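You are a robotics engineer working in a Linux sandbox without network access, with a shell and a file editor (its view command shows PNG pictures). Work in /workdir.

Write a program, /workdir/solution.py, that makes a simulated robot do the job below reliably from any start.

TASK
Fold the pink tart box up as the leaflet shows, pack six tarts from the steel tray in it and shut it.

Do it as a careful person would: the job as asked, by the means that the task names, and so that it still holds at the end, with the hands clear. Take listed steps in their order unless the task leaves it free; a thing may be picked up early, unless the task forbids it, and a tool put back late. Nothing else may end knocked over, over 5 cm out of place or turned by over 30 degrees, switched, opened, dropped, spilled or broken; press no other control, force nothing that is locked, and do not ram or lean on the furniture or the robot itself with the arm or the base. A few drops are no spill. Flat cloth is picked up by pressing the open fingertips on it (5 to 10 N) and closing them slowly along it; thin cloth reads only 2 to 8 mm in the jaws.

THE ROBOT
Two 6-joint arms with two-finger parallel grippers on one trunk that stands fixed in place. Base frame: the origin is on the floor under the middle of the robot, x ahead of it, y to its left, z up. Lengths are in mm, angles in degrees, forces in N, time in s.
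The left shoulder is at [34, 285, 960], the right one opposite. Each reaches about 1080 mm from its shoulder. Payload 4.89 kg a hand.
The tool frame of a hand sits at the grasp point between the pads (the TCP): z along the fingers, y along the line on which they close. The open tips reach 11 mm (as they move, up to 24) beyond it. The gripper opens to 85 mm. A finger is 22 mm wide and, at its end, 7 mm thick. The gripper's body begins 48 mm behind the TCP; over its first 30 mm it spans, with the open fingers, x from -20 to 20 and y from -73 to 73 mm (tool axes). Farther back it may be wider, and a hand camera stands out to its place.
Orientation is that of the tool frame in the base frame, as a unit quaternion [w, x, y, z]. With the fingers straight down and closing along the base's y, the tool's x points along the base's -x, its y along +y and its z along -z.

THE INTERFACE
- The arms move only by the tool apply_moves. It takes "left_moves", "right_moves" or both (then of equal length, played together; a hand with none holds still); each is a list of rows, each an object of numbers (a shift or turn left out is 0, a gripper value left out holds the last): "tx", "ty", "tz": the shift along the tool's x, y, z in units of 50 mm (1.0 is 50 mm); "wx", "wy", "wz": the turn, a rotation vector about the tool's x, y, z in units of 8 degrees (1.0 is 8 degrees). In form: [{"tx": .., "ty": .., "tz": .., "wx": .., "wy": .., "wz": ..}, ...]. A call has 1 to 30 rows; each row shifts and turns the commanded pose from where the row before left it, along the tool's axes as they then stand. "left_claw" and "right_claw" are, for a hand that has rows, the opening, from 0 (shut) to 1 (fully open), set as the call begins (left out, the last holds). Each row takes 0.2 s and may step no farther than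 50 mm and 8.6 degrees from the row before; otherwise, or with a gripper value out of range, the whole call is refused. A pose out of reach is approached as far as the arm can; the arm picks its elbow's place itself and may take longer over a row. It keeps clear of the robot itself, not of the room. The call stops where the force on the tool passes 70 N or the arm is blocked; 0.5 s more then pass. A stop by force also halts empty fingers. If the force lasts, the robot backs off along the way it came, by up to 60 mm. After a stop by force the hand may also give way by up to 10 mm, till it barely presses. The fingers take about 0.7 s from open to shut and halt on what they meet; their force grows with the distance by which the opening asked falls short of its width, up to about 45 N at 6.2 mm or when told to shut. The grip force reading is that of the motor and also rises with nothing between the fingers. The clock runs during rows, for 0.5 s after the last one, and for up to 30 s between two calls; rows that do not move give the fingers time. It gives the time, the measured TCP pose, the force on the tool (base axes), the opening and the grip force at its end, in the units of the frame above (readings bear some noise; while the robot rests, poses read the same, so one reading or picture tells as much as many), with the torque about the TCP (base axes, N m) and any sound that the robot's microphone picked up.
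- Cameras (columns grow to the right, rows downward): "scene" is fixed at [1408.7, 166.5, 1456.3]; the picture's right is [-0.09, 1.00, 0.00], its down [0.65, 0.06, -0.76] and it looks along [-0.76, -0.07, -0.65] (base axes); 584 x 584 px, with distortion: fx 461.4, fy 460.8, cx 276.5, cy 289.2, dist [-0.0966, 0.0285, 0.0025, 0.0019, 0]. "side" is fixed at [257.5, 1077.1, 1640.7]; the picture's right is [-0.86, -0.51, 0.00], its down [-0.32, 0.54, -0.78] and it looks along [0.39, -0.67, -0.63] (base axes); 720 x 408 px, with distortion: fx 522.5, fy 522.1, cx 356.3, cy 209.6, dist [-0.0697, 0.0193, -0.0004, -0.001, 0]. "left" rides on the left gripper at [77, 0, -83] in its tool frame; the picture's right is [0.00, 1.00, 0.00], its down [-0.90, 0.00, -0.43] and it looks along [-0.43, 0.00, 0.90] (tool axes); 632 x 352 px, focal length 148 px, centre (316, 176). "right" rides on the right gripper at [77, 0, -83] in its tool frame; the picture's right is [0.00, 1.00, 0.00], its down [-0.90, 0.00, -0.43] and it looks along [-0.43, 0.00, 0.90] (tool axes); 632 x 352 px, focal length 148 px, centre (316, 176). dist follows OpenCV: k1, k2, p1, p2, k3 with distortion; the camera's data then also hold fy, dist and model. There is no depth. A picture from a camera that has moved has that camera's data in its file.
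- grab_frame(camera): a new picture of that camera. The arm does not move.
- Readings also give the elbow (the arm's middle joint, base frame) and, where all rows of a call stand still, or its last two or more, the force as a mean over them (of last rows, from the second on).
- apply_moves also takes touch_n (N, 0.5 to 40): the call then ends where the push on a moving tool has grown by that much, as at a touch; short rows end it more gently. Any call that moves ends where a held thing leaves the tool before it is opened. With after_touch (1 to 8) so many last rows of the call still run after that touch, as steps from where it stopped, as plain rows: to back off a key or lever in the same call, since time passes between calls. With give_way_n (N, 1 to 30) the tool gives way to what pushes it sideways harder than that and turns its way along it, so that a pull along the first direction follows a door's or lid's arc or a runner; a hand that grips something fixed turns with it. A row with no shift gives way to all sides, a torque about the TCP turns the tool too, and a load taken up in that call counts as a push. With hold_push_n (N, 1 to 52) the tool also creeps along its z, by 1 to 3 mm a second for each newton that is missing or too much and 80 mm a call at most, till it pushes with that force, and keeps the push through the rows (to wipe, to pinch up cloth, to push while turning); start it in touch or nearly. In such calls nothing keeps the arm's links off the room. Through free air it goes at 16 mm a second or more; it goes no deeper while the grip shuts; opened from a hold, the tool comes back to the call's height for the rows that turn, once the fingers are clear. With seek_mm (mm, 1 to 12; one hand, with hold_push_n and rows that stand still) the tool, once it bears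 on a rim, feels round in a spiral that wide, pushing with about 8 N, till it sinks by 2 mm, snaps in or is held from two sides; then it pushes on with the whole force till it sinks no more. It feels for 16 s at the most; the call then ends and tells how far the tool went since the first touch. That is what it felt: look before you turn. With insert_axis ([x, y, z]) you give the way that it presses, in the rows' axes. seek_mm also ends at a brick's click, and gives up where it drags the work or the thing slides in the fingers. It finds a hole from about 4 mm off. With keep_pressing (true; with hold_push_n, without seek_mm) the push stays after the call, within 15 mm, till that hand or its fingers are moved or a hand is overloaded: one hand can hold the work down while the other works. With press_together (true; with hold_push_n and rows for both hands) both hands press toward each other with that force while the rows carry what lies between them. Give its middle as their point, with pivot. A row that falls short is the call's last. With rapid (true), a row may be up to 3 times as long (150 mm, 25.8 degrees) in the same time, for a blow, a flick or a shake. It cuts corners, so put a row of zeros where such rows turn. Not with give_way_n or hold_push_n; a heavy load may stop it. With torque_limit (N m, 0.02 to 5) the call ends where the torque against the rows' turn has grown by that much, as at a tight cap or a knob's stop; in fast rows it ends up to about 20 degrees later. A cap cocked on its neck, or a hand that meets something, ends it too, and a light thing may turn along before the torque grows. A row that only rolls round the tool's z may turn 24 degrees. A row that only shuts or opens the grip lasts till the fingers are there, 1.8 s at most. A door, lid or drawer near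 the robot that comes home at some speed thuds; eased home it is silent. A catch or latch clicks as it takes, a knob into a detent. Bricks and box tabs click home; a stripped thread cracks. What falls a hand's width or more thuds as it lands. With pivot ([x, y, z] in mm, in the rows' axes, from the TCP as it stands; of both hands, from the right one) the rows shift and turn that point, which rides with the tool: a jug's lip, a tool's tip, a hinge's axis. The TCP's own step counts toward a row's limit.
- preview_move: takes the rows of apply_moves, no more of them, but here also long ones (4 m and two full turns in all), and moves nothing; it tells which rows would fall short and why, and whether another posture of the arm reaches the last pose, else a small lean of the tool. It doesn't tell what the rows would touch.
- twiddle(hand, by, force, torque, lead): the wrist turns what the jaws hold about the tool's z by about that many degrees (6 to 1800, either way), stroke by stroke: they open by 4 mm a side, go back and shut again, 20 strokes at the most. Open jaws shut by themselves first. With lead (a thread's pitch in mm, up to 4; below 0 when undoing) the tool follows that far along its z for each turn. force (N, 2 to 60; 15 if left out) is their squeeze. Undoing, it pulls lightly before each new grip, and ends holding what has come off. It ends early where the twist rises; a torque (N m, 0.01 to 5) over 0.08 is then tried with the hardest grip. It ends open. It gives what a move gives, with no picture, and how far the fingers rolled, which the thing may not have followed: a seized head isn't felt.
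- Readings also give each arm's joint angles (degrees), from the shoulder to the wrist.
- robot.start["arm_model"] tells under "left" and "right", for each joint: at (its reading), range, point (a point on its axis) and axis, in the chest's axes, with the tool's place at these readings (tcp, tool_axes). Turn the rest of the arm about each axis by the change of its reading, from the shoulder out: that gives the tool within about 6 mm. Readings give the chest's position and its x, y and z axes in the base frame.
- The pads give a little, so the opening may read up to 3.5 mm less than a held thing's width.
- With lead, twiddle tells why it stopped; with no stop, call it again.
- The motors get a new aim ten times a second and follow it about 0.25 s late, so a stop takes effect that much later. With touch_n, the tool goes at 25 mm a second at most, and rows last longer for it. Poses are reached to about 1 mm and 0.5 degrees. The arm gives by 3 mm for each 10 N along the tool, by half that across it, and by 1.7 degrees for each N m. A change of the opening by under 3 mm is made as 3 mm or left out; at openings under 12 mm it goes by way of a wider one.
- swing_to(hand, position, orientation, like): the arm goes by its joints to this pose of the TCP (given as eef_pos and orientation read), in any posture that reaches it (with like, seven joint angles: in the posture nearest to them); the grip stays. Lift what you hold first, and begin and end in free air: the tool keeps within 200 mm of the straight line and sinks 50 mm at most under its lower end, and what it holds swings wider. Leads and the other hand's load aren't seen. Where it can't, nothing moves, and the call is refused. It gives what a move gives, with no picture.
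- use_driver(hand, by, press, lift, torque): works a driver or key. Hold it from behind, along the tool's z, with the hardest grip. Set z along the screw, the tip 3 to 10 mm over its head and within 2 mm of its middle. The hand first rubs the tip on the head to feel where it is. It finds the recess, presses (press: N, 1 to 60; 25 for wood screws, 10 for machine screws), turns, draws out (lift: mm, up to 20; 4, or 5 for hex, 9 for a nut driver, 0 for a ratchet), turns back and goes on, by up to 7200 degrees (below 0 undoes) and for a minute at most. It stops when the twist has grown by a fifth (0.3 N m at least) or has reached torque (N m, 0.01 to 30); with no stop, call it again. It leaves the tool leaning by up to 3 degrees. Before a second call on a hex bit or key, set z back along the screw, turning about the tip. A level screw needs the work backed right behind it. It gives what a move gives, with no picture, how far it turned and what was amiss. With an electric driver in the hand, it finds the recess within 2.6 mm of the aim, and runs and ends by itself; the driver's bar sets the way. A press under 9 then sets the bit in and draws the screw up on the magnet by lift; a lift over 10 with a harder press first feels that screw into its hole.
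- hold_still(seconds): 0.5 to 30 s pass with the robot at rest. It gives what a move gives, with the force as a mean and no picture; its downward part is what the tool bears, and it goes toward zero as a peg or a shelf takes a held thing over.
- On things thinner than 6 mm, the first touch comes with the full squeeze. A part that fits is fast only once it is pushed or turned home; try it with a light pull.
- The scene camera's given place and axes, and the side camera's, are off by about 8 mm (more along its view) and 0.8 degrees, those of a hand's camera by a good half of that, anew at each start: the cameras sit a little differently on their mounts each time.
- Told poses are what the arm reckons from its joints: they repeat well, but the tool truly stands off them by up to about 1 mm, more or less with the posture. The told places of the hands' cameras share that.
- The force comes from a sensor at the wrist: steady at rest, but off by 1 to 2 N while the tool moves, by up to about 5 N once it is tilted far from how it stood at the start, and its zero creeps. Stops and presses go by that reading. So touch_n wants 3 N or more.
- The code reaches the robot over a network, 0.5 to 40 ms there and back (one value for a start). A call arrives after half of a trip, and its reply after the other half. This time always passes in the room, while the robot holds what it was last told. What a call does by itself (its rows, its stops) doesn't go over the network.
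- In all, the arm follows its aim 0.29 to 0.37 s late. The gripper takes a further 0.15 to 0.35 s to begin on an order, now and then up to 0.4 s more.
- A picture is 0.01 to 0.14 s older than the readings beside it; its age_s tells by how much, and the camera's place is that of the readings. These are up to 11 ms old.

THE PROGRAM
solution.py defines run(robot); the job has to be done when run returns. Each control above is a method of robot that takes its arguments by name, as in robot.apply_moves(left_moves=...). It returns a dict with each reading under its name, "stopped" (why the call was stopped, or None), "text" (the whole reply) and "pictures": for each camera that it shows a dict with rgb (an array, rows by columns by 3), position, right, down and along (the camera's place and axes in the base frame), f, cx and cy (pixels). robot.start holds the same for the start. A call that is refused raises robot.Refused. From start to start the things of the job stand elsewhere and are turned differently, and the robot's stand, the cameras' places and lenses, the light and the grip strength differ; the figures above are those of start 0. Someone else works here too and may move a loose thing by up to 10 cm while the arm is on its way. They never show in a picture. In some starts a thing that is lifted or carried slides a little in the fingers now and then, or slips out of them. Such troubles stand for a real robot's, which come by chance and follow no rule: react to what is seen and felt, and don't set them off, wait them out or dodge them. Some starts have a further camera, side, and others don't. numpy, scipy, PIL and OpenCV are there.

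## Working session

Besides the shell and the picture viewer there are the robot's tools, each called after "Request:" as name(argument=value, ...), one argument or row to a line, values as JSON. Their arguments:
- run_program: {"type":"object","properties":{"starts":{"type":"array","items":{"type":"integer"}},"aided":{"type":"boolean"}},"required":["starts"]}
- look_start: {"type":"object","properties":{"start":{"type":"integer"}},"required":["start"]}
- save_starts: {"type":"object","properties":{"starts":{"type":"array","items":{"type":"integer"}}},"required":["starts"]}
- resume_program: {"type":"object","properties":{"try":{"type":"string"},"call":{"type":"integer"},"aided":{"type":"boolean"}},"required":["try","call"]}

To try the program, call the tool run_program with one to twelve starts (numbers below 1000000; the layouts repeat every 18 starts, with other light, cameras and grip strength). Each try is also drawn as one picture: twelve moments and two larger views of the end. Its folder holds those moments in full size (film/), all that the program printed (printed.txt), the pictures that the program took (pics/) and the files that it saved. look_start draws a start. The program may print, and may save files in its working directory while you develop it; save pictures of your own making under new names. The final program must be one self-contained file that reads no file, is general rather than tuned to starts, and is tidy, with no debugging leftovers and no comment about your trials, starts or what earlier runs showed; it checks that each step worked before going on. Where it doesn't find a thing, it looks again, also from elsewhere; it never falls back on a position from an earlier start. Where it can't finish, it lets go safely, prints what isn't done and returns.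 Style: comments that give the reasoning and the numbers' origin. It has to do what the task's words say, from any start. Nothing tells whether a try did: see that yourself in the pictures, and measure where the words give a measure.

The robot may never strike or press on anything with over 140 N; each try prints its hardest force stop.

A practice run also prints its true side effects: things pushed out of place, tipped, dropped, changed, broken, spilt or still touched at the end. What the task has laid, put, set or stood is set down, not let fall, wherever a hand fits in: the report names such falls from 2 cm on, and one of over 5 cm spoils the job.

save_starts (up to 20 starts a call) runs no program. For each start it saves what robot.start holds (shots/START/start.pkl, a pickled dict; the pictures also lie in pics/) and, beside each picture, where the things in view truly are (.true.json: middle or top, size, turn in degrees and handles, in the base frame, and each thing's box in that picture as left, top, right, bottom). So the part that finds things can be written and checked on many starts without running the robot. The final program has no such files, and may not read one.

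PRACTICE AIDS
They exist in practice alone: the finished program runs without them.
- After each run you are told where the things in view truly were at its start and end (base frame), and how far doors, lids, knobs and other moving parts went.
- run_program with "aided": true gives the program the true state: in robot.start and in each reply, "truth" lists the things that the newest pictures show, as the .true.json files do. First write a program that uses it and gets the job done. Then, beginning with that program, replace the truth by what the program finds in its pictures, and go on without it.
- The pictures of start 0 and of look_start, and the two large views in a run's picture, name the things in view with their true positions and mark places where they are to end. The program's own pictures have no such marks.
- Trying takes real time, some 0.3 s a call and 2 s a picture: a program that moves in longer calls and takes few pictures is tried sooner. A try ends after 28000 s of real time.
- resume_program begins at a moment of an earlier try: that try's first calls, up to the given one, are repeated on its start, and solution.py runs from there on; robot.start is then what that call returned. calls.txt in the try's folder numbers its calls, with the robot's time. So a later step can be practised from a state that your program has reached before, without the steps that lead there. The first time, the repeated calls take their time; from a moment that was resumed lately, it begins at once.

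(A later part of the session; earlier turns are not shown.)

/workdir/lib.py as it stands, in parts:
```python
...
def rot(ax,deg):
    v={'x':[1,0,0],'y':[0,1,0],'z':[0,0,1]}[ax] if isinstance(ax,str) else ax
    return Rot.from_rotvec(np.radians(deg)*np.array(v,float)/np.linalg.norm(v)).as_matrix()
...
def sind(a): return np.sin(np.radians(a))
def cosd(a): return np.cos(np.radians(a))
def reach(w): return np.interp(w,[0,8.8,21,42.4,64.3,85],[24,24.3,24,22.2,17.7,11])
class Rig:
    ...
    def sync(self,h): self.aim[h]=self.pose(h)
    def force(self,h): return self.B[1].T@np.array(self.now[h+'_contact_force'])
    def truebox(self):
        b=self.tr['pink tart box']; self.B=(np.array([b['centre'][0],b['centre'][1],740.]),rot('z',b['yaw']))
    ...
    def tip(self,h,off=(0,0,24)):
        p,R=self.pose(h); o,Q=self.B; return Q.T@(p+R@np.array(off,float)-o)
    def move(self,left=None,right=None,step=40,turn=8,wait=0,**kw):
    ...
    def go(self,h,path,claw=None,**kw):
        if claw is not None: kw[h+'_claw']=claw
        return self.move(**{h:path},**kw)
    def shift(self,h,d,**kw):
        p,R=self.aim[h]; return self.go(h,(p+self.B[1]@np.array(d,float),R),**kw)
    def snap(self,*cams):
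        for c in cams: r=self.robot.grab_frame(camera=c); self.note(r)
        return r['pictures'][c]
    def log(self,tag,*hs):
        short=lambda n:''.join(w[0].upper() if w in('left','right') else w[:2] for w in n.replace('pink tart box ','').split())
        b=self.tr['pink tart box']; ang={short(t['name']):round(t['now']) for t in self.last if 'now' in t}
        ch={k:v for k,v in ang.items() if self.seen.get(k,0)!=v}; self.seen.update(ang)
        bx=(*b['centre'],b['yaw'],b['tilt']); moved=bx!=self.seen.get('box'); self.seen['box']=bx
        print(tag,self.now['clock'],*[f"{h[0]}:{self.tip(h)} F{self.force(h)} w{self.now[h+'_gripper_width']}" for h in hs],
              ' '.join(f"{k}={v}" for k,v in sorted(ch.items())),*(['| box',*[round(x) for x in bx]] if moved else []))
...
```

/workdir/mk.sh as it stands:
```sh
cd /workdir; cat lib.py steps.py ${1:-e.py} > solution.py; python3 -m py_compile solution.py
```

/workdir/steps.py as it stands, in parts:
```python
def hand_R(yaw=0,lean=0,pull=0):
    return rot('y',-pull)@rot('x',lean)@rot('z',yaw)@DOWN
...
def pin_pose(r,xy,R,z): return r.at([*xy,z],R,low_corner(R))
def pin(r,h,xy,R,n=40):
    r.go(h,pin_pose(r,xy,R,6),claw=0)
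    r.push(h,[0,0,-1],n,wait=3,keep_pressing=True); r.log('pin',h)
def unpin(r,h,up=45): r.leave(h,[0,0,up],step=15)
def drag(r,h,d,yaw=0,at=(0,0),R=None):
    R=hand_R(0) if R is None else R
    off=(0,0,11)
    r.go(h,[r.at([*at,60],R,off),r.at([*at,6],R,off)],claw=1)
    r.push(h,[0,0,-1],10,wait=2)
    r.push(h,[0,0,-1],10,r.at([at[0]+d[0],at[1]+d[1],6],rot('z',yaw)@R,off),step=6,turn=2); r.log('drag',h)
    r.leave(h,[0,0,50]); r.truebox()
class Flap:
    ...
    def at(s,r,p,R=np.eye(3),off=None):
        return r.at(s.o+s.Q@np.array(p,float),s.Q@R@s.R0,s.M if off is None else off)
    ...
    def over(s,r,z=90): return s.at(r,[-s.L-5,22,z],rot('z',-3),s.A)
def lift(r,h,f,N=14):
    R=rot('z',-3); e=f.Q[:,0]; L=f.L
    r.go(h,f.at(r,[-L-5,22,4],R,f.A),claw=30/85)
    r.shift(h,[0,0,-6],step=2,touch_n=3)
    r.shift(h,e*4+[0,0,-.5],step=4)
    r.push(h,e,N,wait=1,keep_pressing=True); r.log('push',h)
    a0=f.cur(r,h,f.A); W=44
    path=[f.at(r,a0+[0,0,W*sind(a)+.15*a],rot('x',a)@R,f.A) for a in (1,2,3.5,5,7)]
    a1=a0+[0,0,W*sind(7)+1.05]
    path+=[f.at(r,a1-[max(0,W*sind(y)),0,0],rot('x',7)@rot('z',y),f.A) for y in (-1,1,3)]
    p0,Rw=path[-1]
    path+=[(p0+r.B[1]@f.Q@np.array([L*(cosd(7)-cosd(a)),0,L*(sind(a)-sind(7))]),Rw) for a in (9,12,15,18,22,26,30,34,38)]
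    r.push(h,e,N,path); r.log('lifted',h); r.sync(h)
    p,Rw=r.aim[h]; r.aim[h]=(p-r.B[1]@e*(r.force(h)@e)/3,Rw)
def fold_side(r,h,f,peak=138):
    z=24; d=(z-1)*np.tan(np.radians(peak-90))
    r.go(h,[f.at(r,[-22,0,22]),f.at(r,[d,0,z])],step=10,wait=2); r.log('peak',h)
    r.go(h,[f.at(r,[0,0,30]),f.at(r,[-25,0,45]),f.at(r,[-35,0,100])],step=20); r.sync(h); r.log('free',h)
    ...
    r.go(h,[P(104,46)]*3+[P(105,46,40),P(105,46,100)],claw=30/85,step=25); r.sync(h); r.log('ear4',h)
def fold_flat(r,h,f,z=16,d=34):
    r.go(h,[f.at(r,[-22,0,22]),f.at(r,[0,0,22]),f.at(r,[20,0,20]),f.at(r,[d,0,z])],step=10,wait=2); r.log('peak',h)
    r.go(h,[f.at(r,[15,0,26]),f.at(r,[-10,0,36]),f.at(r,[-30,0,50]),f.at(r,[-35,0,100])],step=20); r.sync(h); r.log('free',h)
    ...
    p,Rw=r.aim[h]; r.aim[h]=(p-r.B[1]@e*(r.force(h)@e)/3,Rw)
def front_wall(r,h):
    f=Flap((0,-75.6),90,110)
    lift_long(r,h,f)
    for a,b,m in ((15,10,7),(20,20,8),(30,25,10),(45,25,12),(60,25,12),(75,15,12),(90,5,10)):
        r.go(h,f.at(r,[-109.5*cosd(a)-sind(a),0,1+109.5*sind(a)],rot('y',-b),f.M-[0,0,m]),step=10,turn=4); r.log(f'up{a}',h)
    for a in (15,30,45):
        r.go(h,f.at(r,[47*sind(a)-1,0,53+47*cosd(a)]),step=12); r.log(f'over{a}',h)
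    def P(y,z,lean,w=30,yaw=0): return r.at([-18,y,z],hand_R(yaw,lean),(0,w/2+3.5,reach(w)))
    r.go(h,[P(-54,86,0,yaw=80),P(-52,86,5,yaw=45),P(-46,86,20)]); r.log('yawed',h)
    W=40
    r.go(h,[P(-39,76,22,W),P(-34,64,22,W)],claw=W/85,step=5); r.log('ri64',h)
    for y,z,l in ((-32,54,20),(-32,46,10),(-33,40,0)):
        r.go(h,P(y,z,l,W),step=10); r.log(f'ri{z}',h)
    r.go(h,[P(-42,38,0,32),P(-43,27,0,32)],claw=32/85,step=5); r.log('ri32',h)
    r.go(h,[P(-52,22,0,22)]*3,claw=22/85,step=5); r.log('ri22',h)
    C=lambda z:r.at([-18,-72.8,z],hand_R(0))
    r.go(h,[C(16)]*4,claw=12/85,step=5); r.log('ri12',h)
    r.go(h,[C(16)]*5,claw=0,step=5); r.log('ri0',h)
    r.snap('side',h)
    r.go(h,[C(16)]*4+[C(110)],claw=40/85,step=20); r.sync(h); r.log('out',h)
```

```bash
cd /workdir
python3 - <<'E'
s=open('/workdir/steps.py').read()
s=s.replace('''def lift(r,h,f,N=14):
    R=rot('z',-3); e=f.Q[:,0]; L=f.L
    r.go(h,f.at(r,[-L-5,22,4],R,f.A),claw=30/85)
    r.shift(h,[0,0,-6],step=2,touch_n=3)
    r.shift(h,e*4+[0,0,-.5],step=4)
''','''def lift(r,h,f,N=14,gap=5):
    R=rot('z',-3); e=f.Q[:,0]; L=f.L
    r.go(h,f.at(r,[-L-gap,22,4],R,f.A),claw=30/85)
    r.shift(h,[0,0,-6],step=2,touch_n=3)
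    r.shift(h,e*(gap-1)+[0,0,-.5],step=6)
''')
a=s.index('def front_wall')
s=s[:a]+'''def front_wall(r,h):
    f=Flap((0,-75.6),90,54)
    r.go(h,f.at(r,[-85,22,70],rot('z',-3),f.A))
    lift(r,h,f,gap=28)
    for p in ([-35,0,33],[-20,0,38],[-1,0,40],[8,0,40],[14,0,38]):
        r.go(h,f.at(r,p),step=12); r.log(f'up{p[0]}',h)
    r.go(h,[f.at(r,[-10,0,42]),f.at(r,[-45,0,45]),f.at(r,[-55,0,100])],step=15); r.sync(h); r.log('free',h)
def roll_in(r,h):
    def P(y,z,lean,w): return r.at([0,y,z],hand_R(0,lean),(0,w/2,reach(w)))
    W=44
    r.go(h,P(-105,100,28,W),claw=W/85); r.log('ri0',h)
    for y,z,l in ((-80,85,28),(-68,78,28),(-52,68,28),(-40,56,25),(-37,46,12),(-36,40,0)):
        r.go(h,P(y,z,l,W),step=10); r.log(f'ri{y}',h)
    r.go(h,[P(-45,38,0,34),P(-45,27,0,34)],claw=34/85,step=5); r.log('ri34',h)
    r.go(h,[P(-55,22,0,22)]*3,claw=22/85,step=5); r.log('ri22',h)
    C=lambda z:r.at([0,-72.8,z],hand_R(0))
    r.go(h,[C(16)]*4,claw=12/85,step=5); r.log('ri12',h)
    r.go(h,[C(16)]*5,claw=0,step=5); r.log('ri0',h)
    r.snap('side',h)
    r.go(h,[C(16)]*4+[C(110)],claw=40/85,step=20); r.sync(h); r.log('out',h)
'''
open('/workdir/steps.py','w').write(s)
E
cat > e.py <<'E'
def run(robot):
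    r=Rig(robot); r.truebox()
    Rl=hand_R(0,-45)
    unpin(r,'left',60); r.go('left',pin_pose(r,(0,40),Rl,30)); pin(r,'left',(0,40),Rl,40); r.truebox()
    front_wall(r,'right'); r.snap('side'); r.truebox()
    roll_in(r,'right'); r.snap('side','right')
E
sh mk.sh
```

```text
(no output)
```

Request:
resume_program(
  try="018_start5",
  call=67,
  aided=true,
)

```text
start 5: the program ran to its end; ended at 177 s after 33 calls; force stops 0; side effects: tart box is still touched; picture: runs/023_start5/film.png
truly, at the start (base frame, mm): pink tart box middle [710.0, 94.0, 741.0], turned -4.0 degrees; tart middle [726.0, -172.0, 754.0], turned -43.0 degrees; pink tart box inside top [710.0, 96.0, 742.0], turned -4.0 degrees; tart middle [807.0, -250.0, 754.0], turned 26.0 degrees; tart middle [649.0, -254.0, 754.0], turned -66.0 degrees; tart middle [804.0, -170.0, 754.0], turned 3.0 degrees; tart middle [647.0, -174.0, 754.0], turned -89.0 degrees; tart middle [728.0, -252.0, 754.0], turned -20.0 degrees; pink tart box left back ear middle [590.0, 204.0, 741.0], turned to 0.0 degrees (shut 90.0, open 0.0); pink tart box left side middle [583.0, 103.0, 741.0], turned to 0.0 degrees (shut 90.0, open 0.0); pink tart box back wall middle [717.0, 196.0, 741.0], turned to -0.0 degrees (shut 90.0, open 0.0); pink tart box left lid wing middle [607.0, 305.0, 741.0], turned to 0.0 degrees (shut 90.0, open 0.0); pink tart box lid middle [724.0, 293.0, 741.0], turned to 0.0 degrees (shut 90.0, open 0.0); pink tart box left front ear middle [576.0, 1.0, 741.0], turned to -0.0 degrees (shut 90.0, open 0.0); pink tart box front wall middle [703.0, -8.0, 741.0], turned to -0.0 degrees (shut 90.0, open 0.0); pink tart box lid flap middle [730.0, 386.0, 741.0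], turned to 0.0 degrees (shut 90.0, open 0.0)
truly, at the end (base frame, mm): pink tart box middle [671.0, 136.0, 741.0], turned -4.0 degrees; tart middle [726.0, -172.0, 754.0], turned -43.0 degrees; pink tart box inside top [671.0, 137.0, 742.0], turned -4.0 degrees; tart middle [807.0, -250.0, 754.0], turned 26.0 degrees; tart middle [649.0, -254.0, 754.0], turned -66.0 degrees; tart middle [804.0, -170.0, 754.0], turned 3.0 degrees; tart middle [647.0, -174.0, 754.0], turned -89.0 degrees; tart middle [728.0, -252.0, 754.0], turned -20.0 degrees; pink tart box back wall middle [679.0, 238.0, 741.0], turned to 0.0 degrees (shut 90.0, open 0.0); pink tart box inner wall middle [664.0, 47.0, 810.0], turned to 12.2 degrees (shut 90.0, open 0.0); pink tart box left back ear middle [593.0, 212.0, 776.0], turned to 95.2 degrees (shut 90.0, open 0.0); pink tart box right back ear middle [759.0, 201.0, 775.0], turned to 92.4 degrees (shut 90.0, open 0.0); pink tart box wall top middle [663.0, 31.0, 786.0], turned to 60.7 degrees (shut 90.0, open 0.0); pink tart box front wall middle [664.0, 45.0, 762.0], turned to 53.2 degrees (shut 90.0, open 0.0); pink tart box left side middle [561.0, 144.0, 766.0], turned to 69.4 degrees (shut 90.0, open 0.0); pink tart box right side middle [781.0, 128.0, 766.0], turned to 70.7 degrees (shut 90.0, open 0.0)
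truly, parts that move: pink tart box left back ear turns from 90 (shut) to 0 (open) degrees: 0 at the start, 0 to 95.2 on the way, 95.2 at the end; pink tart box left side turns from 90 (shut) to 0 (open) degrees: 0 at the start, 0 to 69.4 on the way, 69.4 at the end; pink tart box back wall turns from 90 (shut) to 0 (open) degrees: -0 at the start, -0.1 to 0.1 on the way, 0 at the end; pink tart box left lid wing turns from 90 (shut) to 0 (open) degrees: 0 at the start, 0 to 0 on the way, 0 at the end; pink tart box lid turns from 90 (shut) to 0 (open) degrees: 0 at the start, 0 to 0 on the way, 0 at the end; pink tart box left front ear turns from 90 (shut) to 0 (open) degrees: -0 at the start, -0 to 147.7 on the way, 138.8 at the end; pink tart box front wall turns from 90 (shut) to 0 (open) degrees: -0 at the start, -0 to 109.5 on the way, 53.2 at the end; pink tart box lid flap turns from 90 (shut) to 0 (open) degrees: 0 at the start, 0 to 0 on the way, 0 at the end
pin 134.2 l:[ 0.  34.6  5.8] F[-7.5 -3.7 39.3] w0.0 Lbaea=95 Lsi=68 Rbaea=92 Rsi=69 inwa=12 wato=60 | box 669 135 741 -4 0
push 140.2 r:[  -0.7 -141.5    0. ] F[ -1.9 -11.9   3.1] w30.1 Lfrea=96 Rfrea=94 inwa=13 wato=86 | box 670 135 741 -4 0
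lifted 144.3 r:[   0.6 -128.8   30.3] F[-0.2 -4.8  1.5] w30.1 frwa=38 wato=65 | box 671 136 741 -4 0
up-35 145.2 r:[   0.4 -123.2   32.5] F[ 1.9 -5.3  2.4] w30.1 frwa=46 wato=63
up-20 146.2 r:[   0.1 -108.1   38. ] F[ 0.  -3.3  2.7] w30.1 frwa=66 wato=61
up-1 147.3 r:[ -0.5 -88.4  39.4] F[ 0.6 -2.5  1.8] w30.1 Lfrea=109 Rfrea=108 frwa=88 inwa=11 wato=51
up8 148.2 r:[ -0.3 -80.2  39.2] F[-0.2 -3.9  2.1] w30.1 Lfrea=125 Rfrea=124 frwa=100 wato=45
up14 149.1 r:[ -0.3 -73.8  37.9] F[ 0.6 -4.4  2.3] w30.1 Lfrea=147 Rfrea=147 frwa=110 inwa=10 wato=40
free 151.5 r:[  -0.6 -141.9   98.2] F[0.5 0.  0.3] w30.1 frwa=53 wato=47
ri0 154.6 r:[  -0.1 -123.5   87.6] F[-0.2 -0.1  1.1] w44.0 
ri-80 155.9 r:[  0.2 -98.4  73.8] F[ 0.2 -0.3  1.2] w44.0 Lfrea=96 Rfrea=94 frwa=54 inwa=11 wato=62
ri-68 157.0 r:[  0.1 -86.5  66.5] F[-0.2 -0.2  1.9] w44.0 frwa=58 inwa=13 wato=71
ri-52 158.1 r:[  0.6 -71.4  58.7] F[ 1.2 -2.1  6.9] w45.0 Lfrea=104 Rfrea=104 frwa=74 inwa=12 wato=70
ri-40 159.1 r:[  0.9 -58.3  49.9] F[ 0.3 -0.2 10.2] w46.5 Lfrea=135 Rfrea=134 frwa=94 wato=66
!! STOP 160.7 stopped in row 2 (right hand): the held thing left the tool; the commanded pose is now the measured one
ri-37 160.7 r:[  1.1 -55.7  50.1] F[-1.2 -1.3  4. ] w44.3 Lfrea=144 Rfrea=144 frwa=98 inwa=13 wato=65
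ri-36 161.8 r:[  0.9 -53.4  47.5] F[-1.2  6.9 18.5] w47.7 Lfrea=146 Rfrea=145 frwa=92 inwa=16 wato=73
ri34 163.2 r:[  1.  -57.3  47.2] F[-5.6  1.8 43. ] w42.8 Lfrea=148 Rfrea=146 frwa=90 wato=79
ri22 164.7 r:[  0.9 -57.8  47.4] F[-6.1  9.6 49.1] w42.5 frwa=89
ri12 166.8 r:[  1.8 -71.4  24.6] F[-0.9 -1.9 19.2] w39.7 Lfrea=139 Rfrea=136 frwa=81 inwa=13 wato=89
ri0 168.5 r:[  1.8 -71.4  24.6] F[-0.4 -1.5 18.9] w39.7 
out 176.7 r:[  0.2 -73.  108.8] F[-0.   0.7 -0.1] w40.9 Lsi=69 Rsi=71 frwa=53 inwa=12 wato=61
```

```bash
cd /workdir
grep -E "si=1[4-9]" runs/0*/printed.txt | cut -c1-220 | head -20
```

```text
runs/014_start9/printed.txt:a21 22.9 l:[-161.3    0.5   12.8] F[-10.1   2.3   0. ] w29.4 Lsi=18 | [782.0, 136.0, 741.0] -10.0 0
runs/014_start9/printed.txt:x-150 55.8 l:[-157.5   -0.1   14.4] F[-0.5  0.8  0.6] w30.1 Lsi=14 | [782.0, 136.0, 741.0] -10.0 0
runs/014_start9/printed.txt:wait 55.8 Lsi=14 | [782.0, 136.0, 741.0] -10.0 0
runs/014_start9/printed.txt:wait 55.8 Lsi=14 | [782.0, 136.0, 741.0] -10.0 0
runs/015_start9/printed.txt:x-70 43.6 l:[-81.1   0.1  22.5] F[-10.7  -0.3   4.9] w30.1 Lsi=144 Lfrea=-18 Lbaea=-18 | [782.0, 136.0, 741.0] -10.0 0
runs/015_start9/printed.txt:x-60 50.0 l:[-71.3  -0.1  18.1] F[-14.   -0.2   9.2] w30.1 Lsi=154 Lfrea=-48 Lbaea=-48 | [787.0, 135.0, 741.0] -10.0 0
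```

```bash
cd /workdir; grep -nE "free|peak" runs/018_start5/printed.txt | cut -c1-100; sed -n 18,26p runs/018_start5/calls.txt; cat > e.py <<'E'
def run(robot):
    r=Rig(robot); r.truebox(); h='left'
    f=Flap((-101,10),0,53)
    r.go(h,[r.at([100,60,130],hand_R(0)),r.at([-100,60,130],hand_R(0)),f.at(r,[-35,0,100]),f.at(r,[-35,0,40])])
    def rec(tag):
        a={t['name'].replace('pink tart box ',''):t['now'] for t in r.last if 'now' in t}
        F=r.force(h)-F0; th=a.get('left side',np.nan); tp=r.tip(h,f.M)
        c=np.array([-53*cosd(th),53*sind(th)]) if th<90 else np.array([tp[0]+101,tp[2]-1])
        if tag.startswith('o'): c=np.array([tp[0]+101-22,tp[2]-1])
        print(tag,'side',th,'ears',a.get('left back ear'),a.get('left front ear'),'F',F[[0,2]],'M',round(float(-F[0]*c[1]+F[2]*c[0])),r.tr['pink tart box']['centre'])
    F0=r.force(h)
    for a in (75,80,88):
        r.go(h,f.at(r,[-53*cosd(a)-1,0,53*sind(a)-12]),step=8); rec('up')
    for a in (100,110,120,130,120,110,100):
        r.go(h,f.at(r,[-40*cosd(a)-1,0,1+40*sind(a)]),step=8); rec('up')
    for a in (88,80,72,60):
        r.go(h,f.at(r,[-53*cosd(a)-1,0,53*sind(a)-12]),step=8); rec('down')
    r.go(h,[f.at(r,[-30,0,70]),f.at(r,[25,0,70]),f.at(r,[25,0,40])])
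    for a in (65,58,50,40,50,60,75):
        r.go(h,f.at(r,[-42*cosd(a)+23,0,2+42*sind(a)]),step=8); rec('out')
    r.go(h,[f.at(r,[20,0,70]),f.at(r,[-55,0,70]),f.at(r,[-55,0,30])])
    for pk in (136,143,150,158,168):
        r.go(h,[f.at(r,[-20,0,36]),f.at(r,[-1,0,40])]+[f.at(r,[-42*cosd(a)-sind(a),0,1+42*sind(a)-cosd(a)]) for a in (105,120,pk)],step=10); rec('peak')
        r.go(h,[f.at(r,[-42*cosd(a)-sind(a),0,1+42*sind(a)-cosd(a)]) for a in (120,90)]+[f.at(r,[-35,0,38])],step=12); rec('rest')
    r.snap('side','left')
E
sh mk.sh
```

```text
5:peak 27.1 l:[-87.1  30.8  23.9] F[-2.8  0.1  0.9] w30.4 Lsi=135 | [668.0, 134.0, 741.0] -5.0 0
6:free 29.2 l:[-147.3   29.4   99.1] F[ 0.3 -0.1 -0.8] w30.4 Lsi=69 | [668.0, 134.0, 741.0] -5.0 0
9:peak 43.3 l:[87.6 39.  23.8] F[ 5.1 -0.1  1.1] w30.4 Rsi=137 Rbaea=-2 Rfrea=-2 | [667.0, 134.0, 74
10:free 45.4 l:[147.6  38.7  97.9] F[ 0.1 -0.3 -0.2] w30.4 Rfrea=-1 Rsi=70 Rbaea=-1 Lsi=69 | [667.0,
38:free 128.9 r:[  -0.1 -174.4   98.7] F[0.1 0.2 0.3] w30.1 wato=60 inwa=12 Rfrea=94 Lfrea=96 Rsi=69
18 34.6 s apply_moves
19 35.7 s apply_moves
20 36.8 s apply_moves
21 40.9 s apply_moves
22 43.3 s apply_moves
23 45.4 s apply_moves
24 49.6 s apply_moves
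25 52.5 s apply_moves
26 53.9 s apply_moves
```

Request:
resume_program(
  try="018_start5",
  call=23,
  aided=true,
)

```text
start 5: the program ran to its end; ended at 97 s after 36 calls; force stops 0; side effects: tart box is still touched; picture: runs/024_start5/film.png
truly, at the start (base frame, mm): pink tart box middle [710.0, 94.0, 741.0], turned -4.0 degrees; tart middle [726.0, -172.0, 754.0], turned -43.0 degrees; pink tart box inside top [710.0, 96.0, 742.0], turned -4.0 degrees; tart middle [807.0, -250.0, 754.0], turned 26.0 degrees; tart middle [649.0, -254.0, 754.0], turned -66.0 degrees; tart middle [804.0, -170.0, 754.0], turned 3.0 degrees; tart middle [647.0, -174.0, 754.0], turned -89.0 degrees; tart middle [728.0, -252.0, 754.0], turned -20.0 degrees; pink tart box left back ear middle [590.0, 204.0, 741.0], turned to 0.0 degrees (shut 90.0, open 0.0); pink tart box left side middle [583.0, 103.0, 741.0], turned to 0.0 degrees (shut 90.0, open 0.0); pink tart box back wall middle [717.0, 196.0, 741.0], turned to -0.0 degrees (shut 90.0, open 0.0); pink tart box left lid wing middle [607.0, 305.0, 741.0], turned to 0.0 degrees (shut 90.0, open 0.0); pink tart box lid middle [724.0, 293.0, 741.0], turned to 0.0 degrees (shut 90.0, open 0.0); pink tart box left front ear middle [576.0, 1.0, 741.0], turned to -0.0 degrees (shut 90.0, open 0.0); pink tart box front wall middle [703.0, -8.0, 741.0], turned to -0.0 degrees (shut 90.0, open 0.0); pink tart box lid flap middle [730.0, 386.0, 741.0], turned to 0.0 degrees (shut 90.0, open 0.0)
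truly, at the end (base frame, mm): pink tart box middle [668.0, 134.0, 741.0], turned -4.0 degrees; tart middle [726.0, -172.0, 754.0], turned -43.0 degrees; pink tart box inside top [668.0, 136.0, 742.0], turned -4.0 degrees; tart middle [807.0, -250.0, 754.0], turned 26.0 degrees; tart middle [649.0, -254.0, 754.0], turned -66.0 degrees; tart middle [804.0, -170.0, 754.0], turned 3.0 degrees; tart middle [647.0, -174.0, 754.0], turned -89.0 degrees; tart middle [728.0, -252.0, 754.0], turned -20.0 degrees; pink tart box front wall middle [660.0, 33.0, 741.0], turned to 0.0 degrees (shut 90.0, open 0.0); pink tart box left side middle [566.0, 142.0, 768.0], turned to 88.8 degrees (shut 90.0, open 0.0); pink tart box wall top middle [658.0, 4.0, 741.0], turned to -0.0 degrees (shut 90.0, open 0.0); pink tart box left back ear middle [556.0, 238.0, 767.0], turned to -38.0 degrees (shut 90.0, open 0.0); pink tart box inner wall middle [656.0, -25.0, 741.0], turned to -0.0 degrees (shut 90.0, open 0.0); pink tart box right front ear middle [771.0, 25.0, 766.0], turned to -1.2 degrees (shut 90.0, open 0.0); pink tart box left front ear middle [542.0, 47.0, 767.0], turned to -37.4 degrees (shut 90.0, open 0.0); pink tart box right side middle [778.0, 126.0, 766.0], turned to 70.1 degrees (shut 90.0, open 0.0)
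truly, parts that move: pink tart box left back ear turns from 90 (shut) to 0 (open) degrees: 0 at the start, -79 to 0 on the way, -38 at the end; pink tart box left side turns from 90 (shut) to 0 (open) degrees: 0 at the start, 0 to 162.4 on the way, 88.8 at the end; pink tart box back wall turns from 90 (shut) to 0 (open) degrees: -0 at the start, -0 to -0 on the way, 0 at the end; pink tart box left lid wing turns from 90 (shut) to 0 (open) degrees: 0 at the start, 0 to 0 on the way, 0 at the end; pink tart box lid turns from 90 (shut) to 0 (open) degrees: 0 at the start, 0 to 0 on the way, 0 at the end; pink tart box left front ear turns from 90 (shut) to 0 (open) degrees: -0 at the start, -77.2 to 0.1 on the way, -37.4 at the end; pink tart box front wall turns from 90 (shut) to 0 (open) degrees: -0 at the start, -0 to -0 on the way, 0 at the end; pink tart box lid flap turns from 90 (shut) to 0 (open) degrees: 0 at the start, 0 to 0 on the way, 0 at the end
up side 74.6 ears 0.0 0.0 F [-0.5  0.1] M 23 [667.0, 134.0, 741.0]
up side 79.8 ears 0.0 0.0 F [-1.  -0.7] M 56 [667.0, 134.0, 741.0]
up side 88.1 ears 0.0 0.0 F [-1.4  0.2] M 74 [667.0, 134.0, 741.0]
up side 100.8 ears 0.0 0.0 F [-2.  -0.1] M 77 [667.0, 134.0, 741.0]
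up side 110.5 ears 0.0 0.0 F [-2.  -0.2] M 71 [667.0, 134.0, 741.0]
up side 119.5 ears 0.0 0.0 F [-1.3  1. ] M 65 [667.0, 134.0, 741.0]
up side 130.6 ears 0.0 0.0 F [-2.2  0.3] M 74 [667.0, 134.0, 741.0]
up side 120.0 ears 0.0 0.0 F [-0.6  0.3] M 25 [667.0, 134.0, 741.0]
up side 110.4 ears 0.0 0.0 F [-0.7  0.7] M 36 [667.0, 134.0, 741.0]
up side 99.9 ears 0.0 0.0 F [-1.  -0.7] M 34 [667.0, 134.0, 741.0]
down side 88.5 ears 0.0 0.0 F [-0.1 -0.4] M 5 [667.0, 134.0, 741.0]
down side 80.5 ears 0.0 0.0 F [-0.6 -0.5] M 33 [667.0, 134.0, 741.0]
down side 71.8 ears 0.0 0.0 F [ 0.6 -0.2] M -28 [667.0, 134.0, 741.0]
down side 70.4 ears 0.0 0.0 F [ 0.  -0.5] M 7 [667.0, 134.0, 741.0]
out side 64.5 ears 0.0 0.0 F [ 0.1 -0.4] M 1 [667.0, 134.0, 741.0]
out side 58.0 ears 0.0 0.0 F [0.4 0.5] M -25 [667.0, 134.0, 741.0]
out side 49.8 ears 0.0 0.0 F [0.8 0. ] M -26 [667.0, 134.0, 741.0]
out side 40.6 ears 0.0 0.0 F [ 0.5 -0.6] M 4 [667.0, 134.0, 741.0]
out side 49.5 ears 0.0 0.0 F [ 0.4 -1. ] M 13 [667.0, 134.0, 741.0]
out side 54.5 ears 0.0 0.0 F [-0.9 -0.4] M 40 [667.0, 134.0, 741.0]
out side 54.6 ears 0.0 0.0 F [-0.4 -0.5] M 21 [667.0, 134.0, 741.0]
peak side 136.0 ears -0.7 -0.7 F [-3.9  1.1] M 147 [667.0, 134.0, 741.0]
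rest side 73.1 ears -1.0 -1.0 F [ 0.2 -0.5] M -3 [667.0, 134.0, 741.0]
peak side 141.0 ears -8.3 -8.3 F [-6.8  3.6] M 294 [667.0, 134.0, 741.0]
rest side 76.2 ears -0.6 -0.6 F [ 0.  -0.9] M 10 [667.0, 134.0, 741.0]
peak side 145.2 ears -17.5 -17.6 F [-12.    7.5] M 537 [667.0, 134.0, 741.0]
rest side 79.2 ears -5.9 -5.9 F [ 0.2 -0.8] M -1 [667.0, 134.0, 741.0]
peak side 150.3 ears -29.9 -30.0 F [-16.8  14.2] M 835 [667.0, 134.0, 741.0]
rest side 82.4 ears -15.8 -15.9 F [-0.1 -0.2] M 8 [668.0, 134.0, 741.0]
peak side 162.4 ears -79.0 -77.2 F [-13.6  12.5] M 647 [668.0, 134.0, 741.0]
rest side 88.8 ears -38.0 -37.4 F [-0.2 -0.4] M 10 [668.0, 134.0, 741.0]
```

```bash
cd /workdir
python3 - <<'E'
s=open('/workdir/steps.py').read()
a=s.index('def fold_side'); b=s.index('def fold_flat')
s=s[:a]+'''def on_face(r,f,a,s): return f.at(r,[-s*cosd(a)-sind(a),0,1+s*sind(a)-cosd(a)])
def fold_side(r,h,f,peak=168):
    r.go(h,[f.at(r,[-33,0,32]),f.at(r,[-20,0,38])]+[on_face(r,f,a,43) for a in (90,110,130,145,158,peak)],step=14,wait=1); r.log('peak',h)
    r.go(h,[on_face(r,f,a,43) for a in (140,115,90)]+[f.at(r,[-15,0,55]),f.at(r,[-15,0,100])],step=22); r.sync(h); r.log('free',h)
def fold_ear(r,h,sx,sy,R):
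    z=16
    P=lambda x,y,z=z: r.at([sx*x,sy*y,z],R)
    r.go(h,[P(152,88,95),P(152,88),P(140,102),P(124,114),P(108,117)],claw=0,step=25); r.log('ear0',h)
    r.go(h,[P(105,117)]*3+[P(103,100),P(103,84),P(102,48)],claw=54/85,step=9); r.log('ear2',h)
    r.go(h,[P(100,46)]*4,claw=5/85); r.log('ear3',h)
    r.go(h,[P(100,46)]*3+[P(101,46,40),P(101,46,100)],claw=30/85,step=25); r.sync(h); r.log('ear4',h)
'''+s[b:]
a=s.index('def front_wall'); b=s.index('def roll_in')
s=s[:a]+'''def pre_crease(r,h):
    f=Flap((0,-128.2),90,58)
    lift(r,h,f)
    r.go(h,[f.at(r,[d,0,z]) for d,z in ((-30,32),(-12,36),(0,38),(14,35),(24,28),(28,24))],step=10,wait=1); r.log('peak',h)
    r.go(h,[f.at(r,[15,0,34]),f.at(r,[-10,0,42]),f.at(r,[-30,0,50]),f.at(r,[-35,0,80])],step=20); r.sync(h); r.log('free',h)
def front_wall(r,h):
    f=Flap((0,-75.6),90,54)
    r.go(h,f.at(r,[-85,22,70],rot('z',-3),f.A))
    lift(r,h,f,gap=28)
    r.go(h,[f.at(r,p) for p in ([-35,0,33],[-20,0,38],[-1,0,40],[3,0,40])],step=12); r.log('up',h)
    r.go(h,[f.at(r,[-10,0,42]),f.at(r,[-45,0,45]),f.at(r,[-55,0,100])],step=15); r.sync(h); r.log('free',h)
'''+s[b:]
s=s.replace("((-80,85,28),(-68,78,28),(-52,68,28),(-40,56,25),(-37,46,12),(-36,40,0))","((-90,84,35),(-74,78,35),(-58,69,35),(-45,58,30),(-38,50,15),(-34,42,0))")
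open('/workdir/steps.py','w').write(s)
E
cat > e.py <<'E'
def run(robot):
    r=Rig(robot); r.truebox()
    R=hand_R(0)
    r.move(left=r.at([-160,150,200],R),right=r.at([0,-20,120],R),left_claw=30/85,right_claw=1)
    drag(r,'right',(-55,45),3)
    near=Flap((-101,30),0,53); far=Flap((101,30),180,53,True)
    Rp=hand_R(0,40)
    r.move(left=near.over(r),right=pin_pose(r,(0,-50),Rp,50),right_claw=0)
    pin(r,'right',(0,-50),Rp)
    lift(r,'left',near); fold_side(r,'left',near); r.truebox()
    r.go('left',[r.at([-100,100,120],R),r.at([100,100,120],R),far.over(r,110)])
    lift(r,'left',far); fold_side(r,'left',far); r.truebox()
    Re=hand_R(-90)
    fold_ear(r,'left',1,1,Re); fold_ear(r,'left',-1,1,Re)
    unpin(r,'right'); r.go('right',pin_pose(r,(0,-112),hand_R(0,45),25)); pin(r,'right',(0,-112),hand_R(0,45),30); r.truebox()
    fold_ear(r,'left',-1,-1,Re)
    r.go('left',[r.at([-100,-20,130],Re),r.at([100,-20,130],Re)])
    fold_ear(r,'left',1,-1,Re)
    r.go('left',r.at([60,20,130],Re))
    unpin(r,'right'); r.truebox()
    inner=Flap((0,-128.2),90,58)
    Rl=hand_R(0,-45)
    r.move(left=pin_pose(r,(0,-20),Rl,110),right=inner.over(r,60),right_claw=30/85)
    r.go('left',pin_pose(r,(0,-84),Rl,30),claw=0)
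    pin(r,'left',(0,-84),Rl)
    pre_crease(r,'right')
    unpin(r,'left',60); r.go('left',pin_pose(r,(0,40),Rl,30)); pin(r,'left',(0,40),Rl,40); r.truebox()
    front_wall(r,'right'); r.snap('side'); r.truebox()
    roll_in(r,'right'); r.snap('side','right')
E
sh mk.sh
```

```text
(no output)
```

Request:
run_program(
  starts=[5],
  aided=true,
)

```text
start 5: the program ran to its end; ended at 167 s after 86 calls; force stops 2, the hardest at 79 N; side effects: tart box is still touched; picture: runs/025_start5/film.png
truly, at the start (base frame, mm): pink tart box middle [710.0, 94.0, 741.0], turned -4.0 degrees; tart middle [726.0, -172.0, 754.0], turned -43.0 degrees; pink tart box inside top [710.0, 96.0, 742.0], turned -4.0 degrees; tart middle [807.0, -250.0, 754.0], turned 26.0 degrees; tart middle [649.0, -254.0, 754.0], turned -66.0 degrees; tart middle [804.0, -170.0, 754.0], turned 3.0 degrees; tart middle [647.0, -174.0, 754.0], turned -89.0 degrees; tart middle [728.0, -252.0, 754.0], turned -20.0 degrees; pink tart box left back ear middle [590.0, 204.0, 741.0], turned to 0.0 degrees (shut 90.0, open 0.0); pink tart box left side middle [583.0, 103.0, 741.0], turned to 0.0 degrees (shut 90.0, open 0.0); pink tart box back wall middle [717.0, 196.0, 741.0], turned to -0.0 degrees (shut 90.0, open 0.0); pink tart box left lid wing middle [607.0, 305.0, 741.0], turned to 0.0 degrees (shut 90.0, open 0.0); pink tart box lid middle [724.0, 293.0, 741.0], turned to 0.0 degrees (shut 90.0, open 0.0); pink tart box left front ear middle [576.0, 1.0, 741.0], turned to -0.0 degrees (shut 90.0, open 0.0); pink tart box front wall middle [703.0, -8.0, 741.0], turned to -0.0 degrees (shut 90.0, open 0.0); pink tart box lid flap middle [730.0, 386.0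, 741.0], turned to 0.0 degrees (shut 90.0, open 0.0)
truly, at the end (base frame, mm): pink tart box middle [671.0, 136.0, 741.0], turned -4.0 degrees; tart middle [726.0, -172.0, 754.0], turned -43.0 degrees; pink tart box inside top [671.0, 138.0, 742.0], turned -4.0 degrees; tart middle [807.0, -250.0, 754.0], turned 26.0 degrees; tart middle [649.0, -254.0, 754.0], turned -66.0 degrees; tart middle [804.0, -170.0, 754.0], turned 3.0 degrees; tart middle [647.0, -174.0, 754.0], turned -89.0 degrees; tart middle [728.0, -252.0, 754.0], turned -20.0 degrees; pink tart box back wall middle [679.0, 238.0, 741.0], turned to 0.0 degrees (shut 90.0, open 0.0); pink tart box inner wall middle [664.0, 42.0, 808.0], turned to 10.7 degrees (shut 90.0, open 0.0); pink tart box left back ear middle [602.0, 214.0, 770.0], turned to 90.3 degrees (shut 90.0, open 0.0); pink tart box right back ear middle [756.0, 203.0, 773.0], turned to 89.6 degrees (shut 90.0, open 0.0); pink tart box wall top middle [663.0, 27.0, 784.0], turned to 61.9 degrees (shut 90.0, open 0.0); pink tart box front wall middle [664.0, 43.0, 761.0], turned to 48.9 degrees (shut 90.0, open 0.0); pink tart box left side middle [568.0, 144.0, 768.0], turned to 84.7 degrees (shut 90.0, open 0.0); pink tart box right side middle [778.0, 128.0, 767.0], turned to 77.6 degrees (shut 90.0, open 0.0)
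truly, parts that move: pink tart box left back ear turns from 90 (shut) to 0 (open) degrees: 0 at the start, -74.1 to 172 on the way, 90.3 at the end; pink tart box left side turns from 90 (shut) to 0 (open) degrees: 0 at the start, 0 to 160.7 on the way, 84.7 at the end; pink tart box back wall turns from 90 (shut) to 0 (open) degrees: -0 at the start, -0.2 to 0.1 on the way, 0 at the end; pink tart box left lid wing turns from 90 (shut) to 0 (open) degrees: 0 at the start, 0 to 0 on the way, 0 at the end; pink tart box lid turns from 90 (shut) to 0 (open) degrees: 0 at the start, 0 to 0 on the way, 0 at the end; pink tart box left front ear turns from 90 (shut) to 0 (open) degrees: -0 at the start, -74.1 to 172 on the way, 104.6 at the end; pink tart box front wall turns from 90 (shut) to 0 (open) degrees: -0 at the start, -0.1 to 94.2 on the way, 48.9 at the end; pink tart box lid flap turns from 90 (shut) to 0 (open) degrees: 0 at the start, 0 to 0 on the way, 0 at the end
i=89
ear4 99.5 l:[100.2 -46.1  99.7] F[-0.2 -0.4 -0.5] w30.1 Rfrea=95 Rsi=74
pin 109.8 l:[  0.1 -89.    5.5] F[-11.   -1.9  39.3] w0.0  | box 667 134 741 -4 0
push 115.1 r:[  -1.1 -197.     0.1] F[ -2.  -15.7   3.2] w30.1  | box 668 135 741 -4 0
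lifted 119.2 r:[   0.7 -185.    32. ] F[-1.7 -6.   2.1] w29.4 inwa=15 wato=24
peak 122.3 r:[  -0.3 -111.3   23.7] F[-0.4 -2.5  1.7] w30.1 inwa=24 wato=122
free 124.3 r:[  -0.8 -174.4   78.4] F[0.2 0.3 0.3] w30.1 inwa=12 wato=61
pin 130.6 l:[ 0.6 34.5  5.7] F[-7.8 -4.1 39.3] w0.0 
push 136.6 r:[  -0.2 -141.2   -0.1] F[ -3.2 -12.    3.3] w30.1 Lfrea=92 wato=86 | box 669 135 741 -4 0
lifted 140.7 r:[   1.  -129.1   29.9] F[-0.2 -5.5  1.1] w30.1 frwa=38 wato=67 | box 669 136 741 -4 0
up 142.6 r:[ -0.1 -84.1  40. ] F[-0.2 -3.6  2. ] w30.1 Lfrea=113 Rfrea=114 frwa=94 inwa=11 wato=52
free 144.8 r:[  -0.7 -142.    98.9] F[-0.2  0.6  0.4] w30.1 Lsi=77 Rsi=76 frwa=45
ri0 147.9 r:[   0.5 -123.2   87.8] F[-0.   0.3  1.3] w44.0  | box 670 136 741 -4 0
ri-90 149.2 r:[  -0.  -106.9   69.9] F[ 0.3 -0.1  1. ] w44.0 Lfrea=93 Rfrea=95 frwa=44
ri-74 150.3 r:[ -0.1 -90.5  63.8] F[ 0.  -0.6  0.9] w44.0 wato=53
ri-58 151.3 r:[  0.4 -76.3  57.6] F[-1.9 -3.7  7.1] w45.3 Lfrea=110 Rfrea=112 frwa=57 inwa=10 wato=96
ri-45 153.2 r:[  0.6 -62.4  48.6] F[ 0.9 -1.4  8. ] w46.8 Lfrea=117 Rfrea=121 frwa=81 inwa=11 wato=81
ri-38 154.5 r:[  0.6 -57.4  46.4] F[ 0.  -0.1  8.3] w45.9 Lfrea=129 Rfrea=135 frwa=88 inwa=14 wato=82
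ri-34 155.6 r:[  0.9 -53.2  48.9] F[-3.   2.4 17.8] w47.1 Rfrea=136
!! STOP 157.1 stopped in row 4 (right hand): the held thing left the tool; the commanded pose is now the measured one
ri34 157.1 r:[  1.  -55.8  52.8] F[-1.5 -0.2  5.2] w34.1 Lfrea=120 Rfrea=132 frwa=86 inwa=15 wato=83
ri22 160.2 r:[  0.9 -56.7  52.5] F[-11.3   8.8  60.3] w24.8 Rfrea=133 frwa=90 inwa=11 wato=84
!! STOP 161.3 stopped in row 3 (right hand): the force on the tool passed its limit at 79 N (the readings are from after the stop); the commanded pose is now the measured one
ri12 161.3 r:[  2.9 -58.5  54.1] F[-2.5 -2.4 10.1] w9.6 Lfrea=112 Rfrea=129 frwa=86 inwa=7 wato=91 | box 671 136 741 -4 0
!! STOP 163.8 stopped in row 11 (right hand): the force on the tool passed its limit at 75 N (the readings are from after the stop); the commanded pose is now the measured one
ri0 163.8 r:[  3.5 -60.3  54.5] F[-1.7 -2.1  8.4] w0.0 Lfrea=105 Rfrea=127 frwa=84 inwa=8 wato=92
out 166.9 r:[  0.2 -72.  107.6] F[ 0.5  0.5 -0.1] w40.0 Lsi=85 Rsi=78 frwa=49 inwa=11 wato=62
```

```bash
cd /workdir; head -32 runs/025_start5/printed.txt | cut -c1-170; ls runs/025_start5/pics
```

```text
drag 9.4 r:[-52.5  43.5 -10.9] F[ 2.7 -2.9 10.1] w85.9  | box 665 134 741 -4 0
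pin 14.9 r:[ -0.3 -44.2   5.1] F[-8.9 -3.  35.9] w0.0  | box 665 135 741 -4 0
push 20.4 l:[-163.1   31.1   -3.4] F[-12.9   2.2   4. ] w30.7  | box 667 134 741 -4 0
lifted 24.4 l:[-151.6   29.8   25.8] F[-6.5  1.5  1.1] w30.4 Lsi=38 | box 668 134 741 -5 0
peak 28.9 l:[-68.5  28.5  15.4] F[-2.4 -3.1  8.2] w30.1 Lbaea=-74 Lfrea=-74 Lsi=161 | box 669 134 741 -5 0
free 30.9 l:[-127.2   29.3  100.5] F[-0.1  0.6  0. ] w29.4 Lbaea=-35 Lfrea=-35 Lsi=84
push 38.3 l:[164.7  30.1  -0.2] F[ 7.8 -0.5 -0.3] w29.4 
lifted 42.4 l:[152.4  31.9  29.9] F[6.  1.3 1.1] w29.4 Rsi=38 | box 668 134 741 -4 0
peak 45.7 l:[74.5 28.9 20.5] F[ 8.6  0.3 18.8] w30.4 Rbaea=-38 Rfrea=-38 Rsi=152
free 47.8 l:[127.2  29.2  98.2] F[-0.   0.1  0. ] w29.4 Rbaea=-23 Rfrea=-23 Rsi=80
ear0 52.2 l:[108.6 116.7  15.4] F[0.4 0.2 0.1] w0.0 Rbaea=16 Rsi=86
ear2 55.3 l:[102.   47.9  16. ] F[-0.4  0.4 -0.3] w54.9 Rbaea=142 Rfrea=-22 Rsi=80
ear3 56.8 l:[98.7 45.4 15.2] F[-3.1 -0.5  0.6] w8.1 Rbaea=172 Rsi=89
ear4 59.2 l:[100.8  45.9 100. ] F[0.1 0.  0.1] w30.1 Rbaea=90 Rsi=80
ear0 63.5 l:[-107.9  118.    14.5] F[-0.3 -0.   0.1] w0.0 Lbaea=13 Lsi=89
ear2 66.6 l:[-101.3   48.8   15.1] F[-0.1  0.7 -0.2] w53.9 Lbaea=142 Lsi=82
ear3 68.1 l:[-99.2  47.   14.7] F[2.4 0.4 0.2] w7.8 Lbaea=172 Lsi=89
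ear4 70.5 l:[-101.    46.7   99. ] F[-0.4  0.5  0. ] w30.1 Lbaea=90 Lsi=80
pin 75.2 r:[  -0.3 -107.3    5.9] F[-6.4 -1.6 27.2] w0.0 Rfrea=-23 | box 667 134 741 -4 0
ear0 78.5 l:[-108.3 -117.4   16. ] F[-0.4 -0.  -0.4] w0.0 Lfrea=14 Lsi=90
ear2 81.6 l:[-102.   -48.    16.1] F[ 0.3 -1.1 -0.2] w53.6 Lfrea=141 Lsi=82
ear3 83.7 l:[-99.6 -45.8  15.8] F[1.6 0.5 1.6] w7.8 Lfrea=172 Lsi=90
ear4 86.2 l:[-100.9  -45.8   99.6] F[-0.1  0.3 -0.1] w30.4 Lfrea=93 Lsi=75 | box 667 135 741 -4 0
ear0 91.0 l:[ 107.7 -116.7   15.4] F[ 0.  -0.5 -0.2] w0.0 Rfrea=16 Rsi=86
ear2 94.0 l:[101.1 -48.1  15.3] F[-0.2 -1.   0.1] w53.9 Rfrea=141 Rsi=76
ear3 96.2 l:[ 98.6 -46.1  15. ] F[-4.   0.   0.7] w7.8 Rfrea=172 Rsi=89
ear4 99.5 l:[100.2 -46.1  99.7] F[-0.2 -0.4 -0.5] w30.1 Rfrea=95 Rsi=74
pin 109.8 l:[  0.1 -89.    5.5] F[-11.   -1.9  39.3] w0.0  | box 667 134 741 -4 0
push 115.1 r:[  -1.1 -197.     0.1] F[ -2.  -15.7   3.2] w30.1  | box 668 135 741 -4 0
lifted 119.2 r:[   0.7 -185.    32. ] F[-1.7 -6.   2.1] w29.4 inwa=15 wato=24
peak 122.3 r:[  -0.3 -111.3   23.7] F[-0.4 -2.5  1.7] w30.1 inwa=24 wato=122
free 124.3 r:[  -0.8 -174.4   78.4] F[0.2 0.3 0.3] w30.1 inwa=12 wato=61
000_left.json
000_left.png
000_right.json
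000_right.png
000_scene.json
000_scene.png
000_side.json
000_side.png
092_side.json
092_side.png
106_side.json
106_side.png
107_right.json
107_right.png
110_side.json
110_side.png
111_right.json
111_right.png
```

```bash
cd /workdir
python3 - <<'E'
s=open('/workdir/steps.py').read()
s=s.replace('''+[on_face(r,f,a,43) for a in (90,110,130,145,158,peak)],step=14,wait=1)''','''+[on_face(r,f,a,44) for a in (90,110,130,145,157)]+[f.at(r,[43,0,8]),f.at(r,[43,0,1])],step=14,wait=1)''')
s=s.replace('''r.go(h,[on_face(r,f,a,43) for a in (140,115,90)]+[f.at(r,[-15,0,55]),f.at(r,[-15,0,100])]''','''r.go(h,[on_face(r,f,a,43) for a in (160,140,115,90)]+[f.at(r,[-10,0,55]),f.at(r,[-10,0,100])]''')
s=s.replace('''P(103,100),P(103,84),P(102,48)],claw=54/85,step=9); r.log('ear2',h)
    r.go(h,[P(100,46)]*4,claw=5/85); r.log('ear3',h)
    r.go(h,[P(100,46)]*3+[P(101,46,40),P(101,46,100)],claw=30/85,step=25)''','''P(100,100),P(96,84),P(86,60),P(84,46)],claw=44/85,step=9); r.log('ear2',h)
    r.go(h,[P(91,44)]*2,claw=26/85)
    r.go(h,[P(97,44)]*3,claw=13/85); r.log('ear3',h)
    r.go(h,[P(97,44,40),P(97,44,100)],step=25)''')
s=s.replace("([-35,0,33],[-20,0,38],[-1,0,40],[3,0,40])","([-35,0,33],[-20,0,38],[-3,0,40])")
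a=s.index('def roll_in')
s=s[:a]+'''def roll_in(r,h):
    def O(y,z,lean,w): return r.at([0,y,z],hand_R(0,lean),(0,-w/2,reach(w)))
    r.go(h,[O(-150,90,30,0),O(-150,50,62,0),O(-125,26,62,0)],claw=0); r.log('ri0',h)
    r.go(h,[O(-108,28,62,0),O(-95,37,62,0),O(-84,42,62,0)],step=8); r.log('ri1',h)
    W=44
    r.go(h,[O(-88,36,62,22)]*2,claw=22/85); r.log('ri2',h)
    r.go(h,[O(-81,42,62,W)]*3,claw=W/85); r.log('ri3',h)
    for y,z,l in ((-78,43,50),(-78,43,35),(-78,43,20),(-78,42,8),(-78,39,0)):
        ok=r.go(h,O(y,z,l,W),step=10,touch_n=12); r.log(f'ri{l}',h)
        if not ok: r.snap('side',h); return
    ok=r.go(h,[O(-78,37,0,32),O(-78,27,0,32)],claw=32/85,step=5,touch_n=12); r.log('ri32',h)
    if not ok: r.snap('side',h); return
    r.go(h,[O(-78,22,0,20)]*3,claw=20/85,step=5); r.log('ri20',h)
    C=lambda z:r.at([0,-72.8,z],hand_R(0))
    r.go(h,[C(18)]*4,claw=12/85,step=5); r.log('ri12',h)
    r.go(h,[C(18)]*5,claw=0,step=5); r.log('ri0',h)
    r.snap('side',h)
    r.go(h,[C(18)]*4+[C(110)],claw=40/85,step=20); r.sync(h); r.log('out',h)
'''
open('/workdir/steps.py','w').write(s)
E
sh mk.sh
```

```text
(no output)
```

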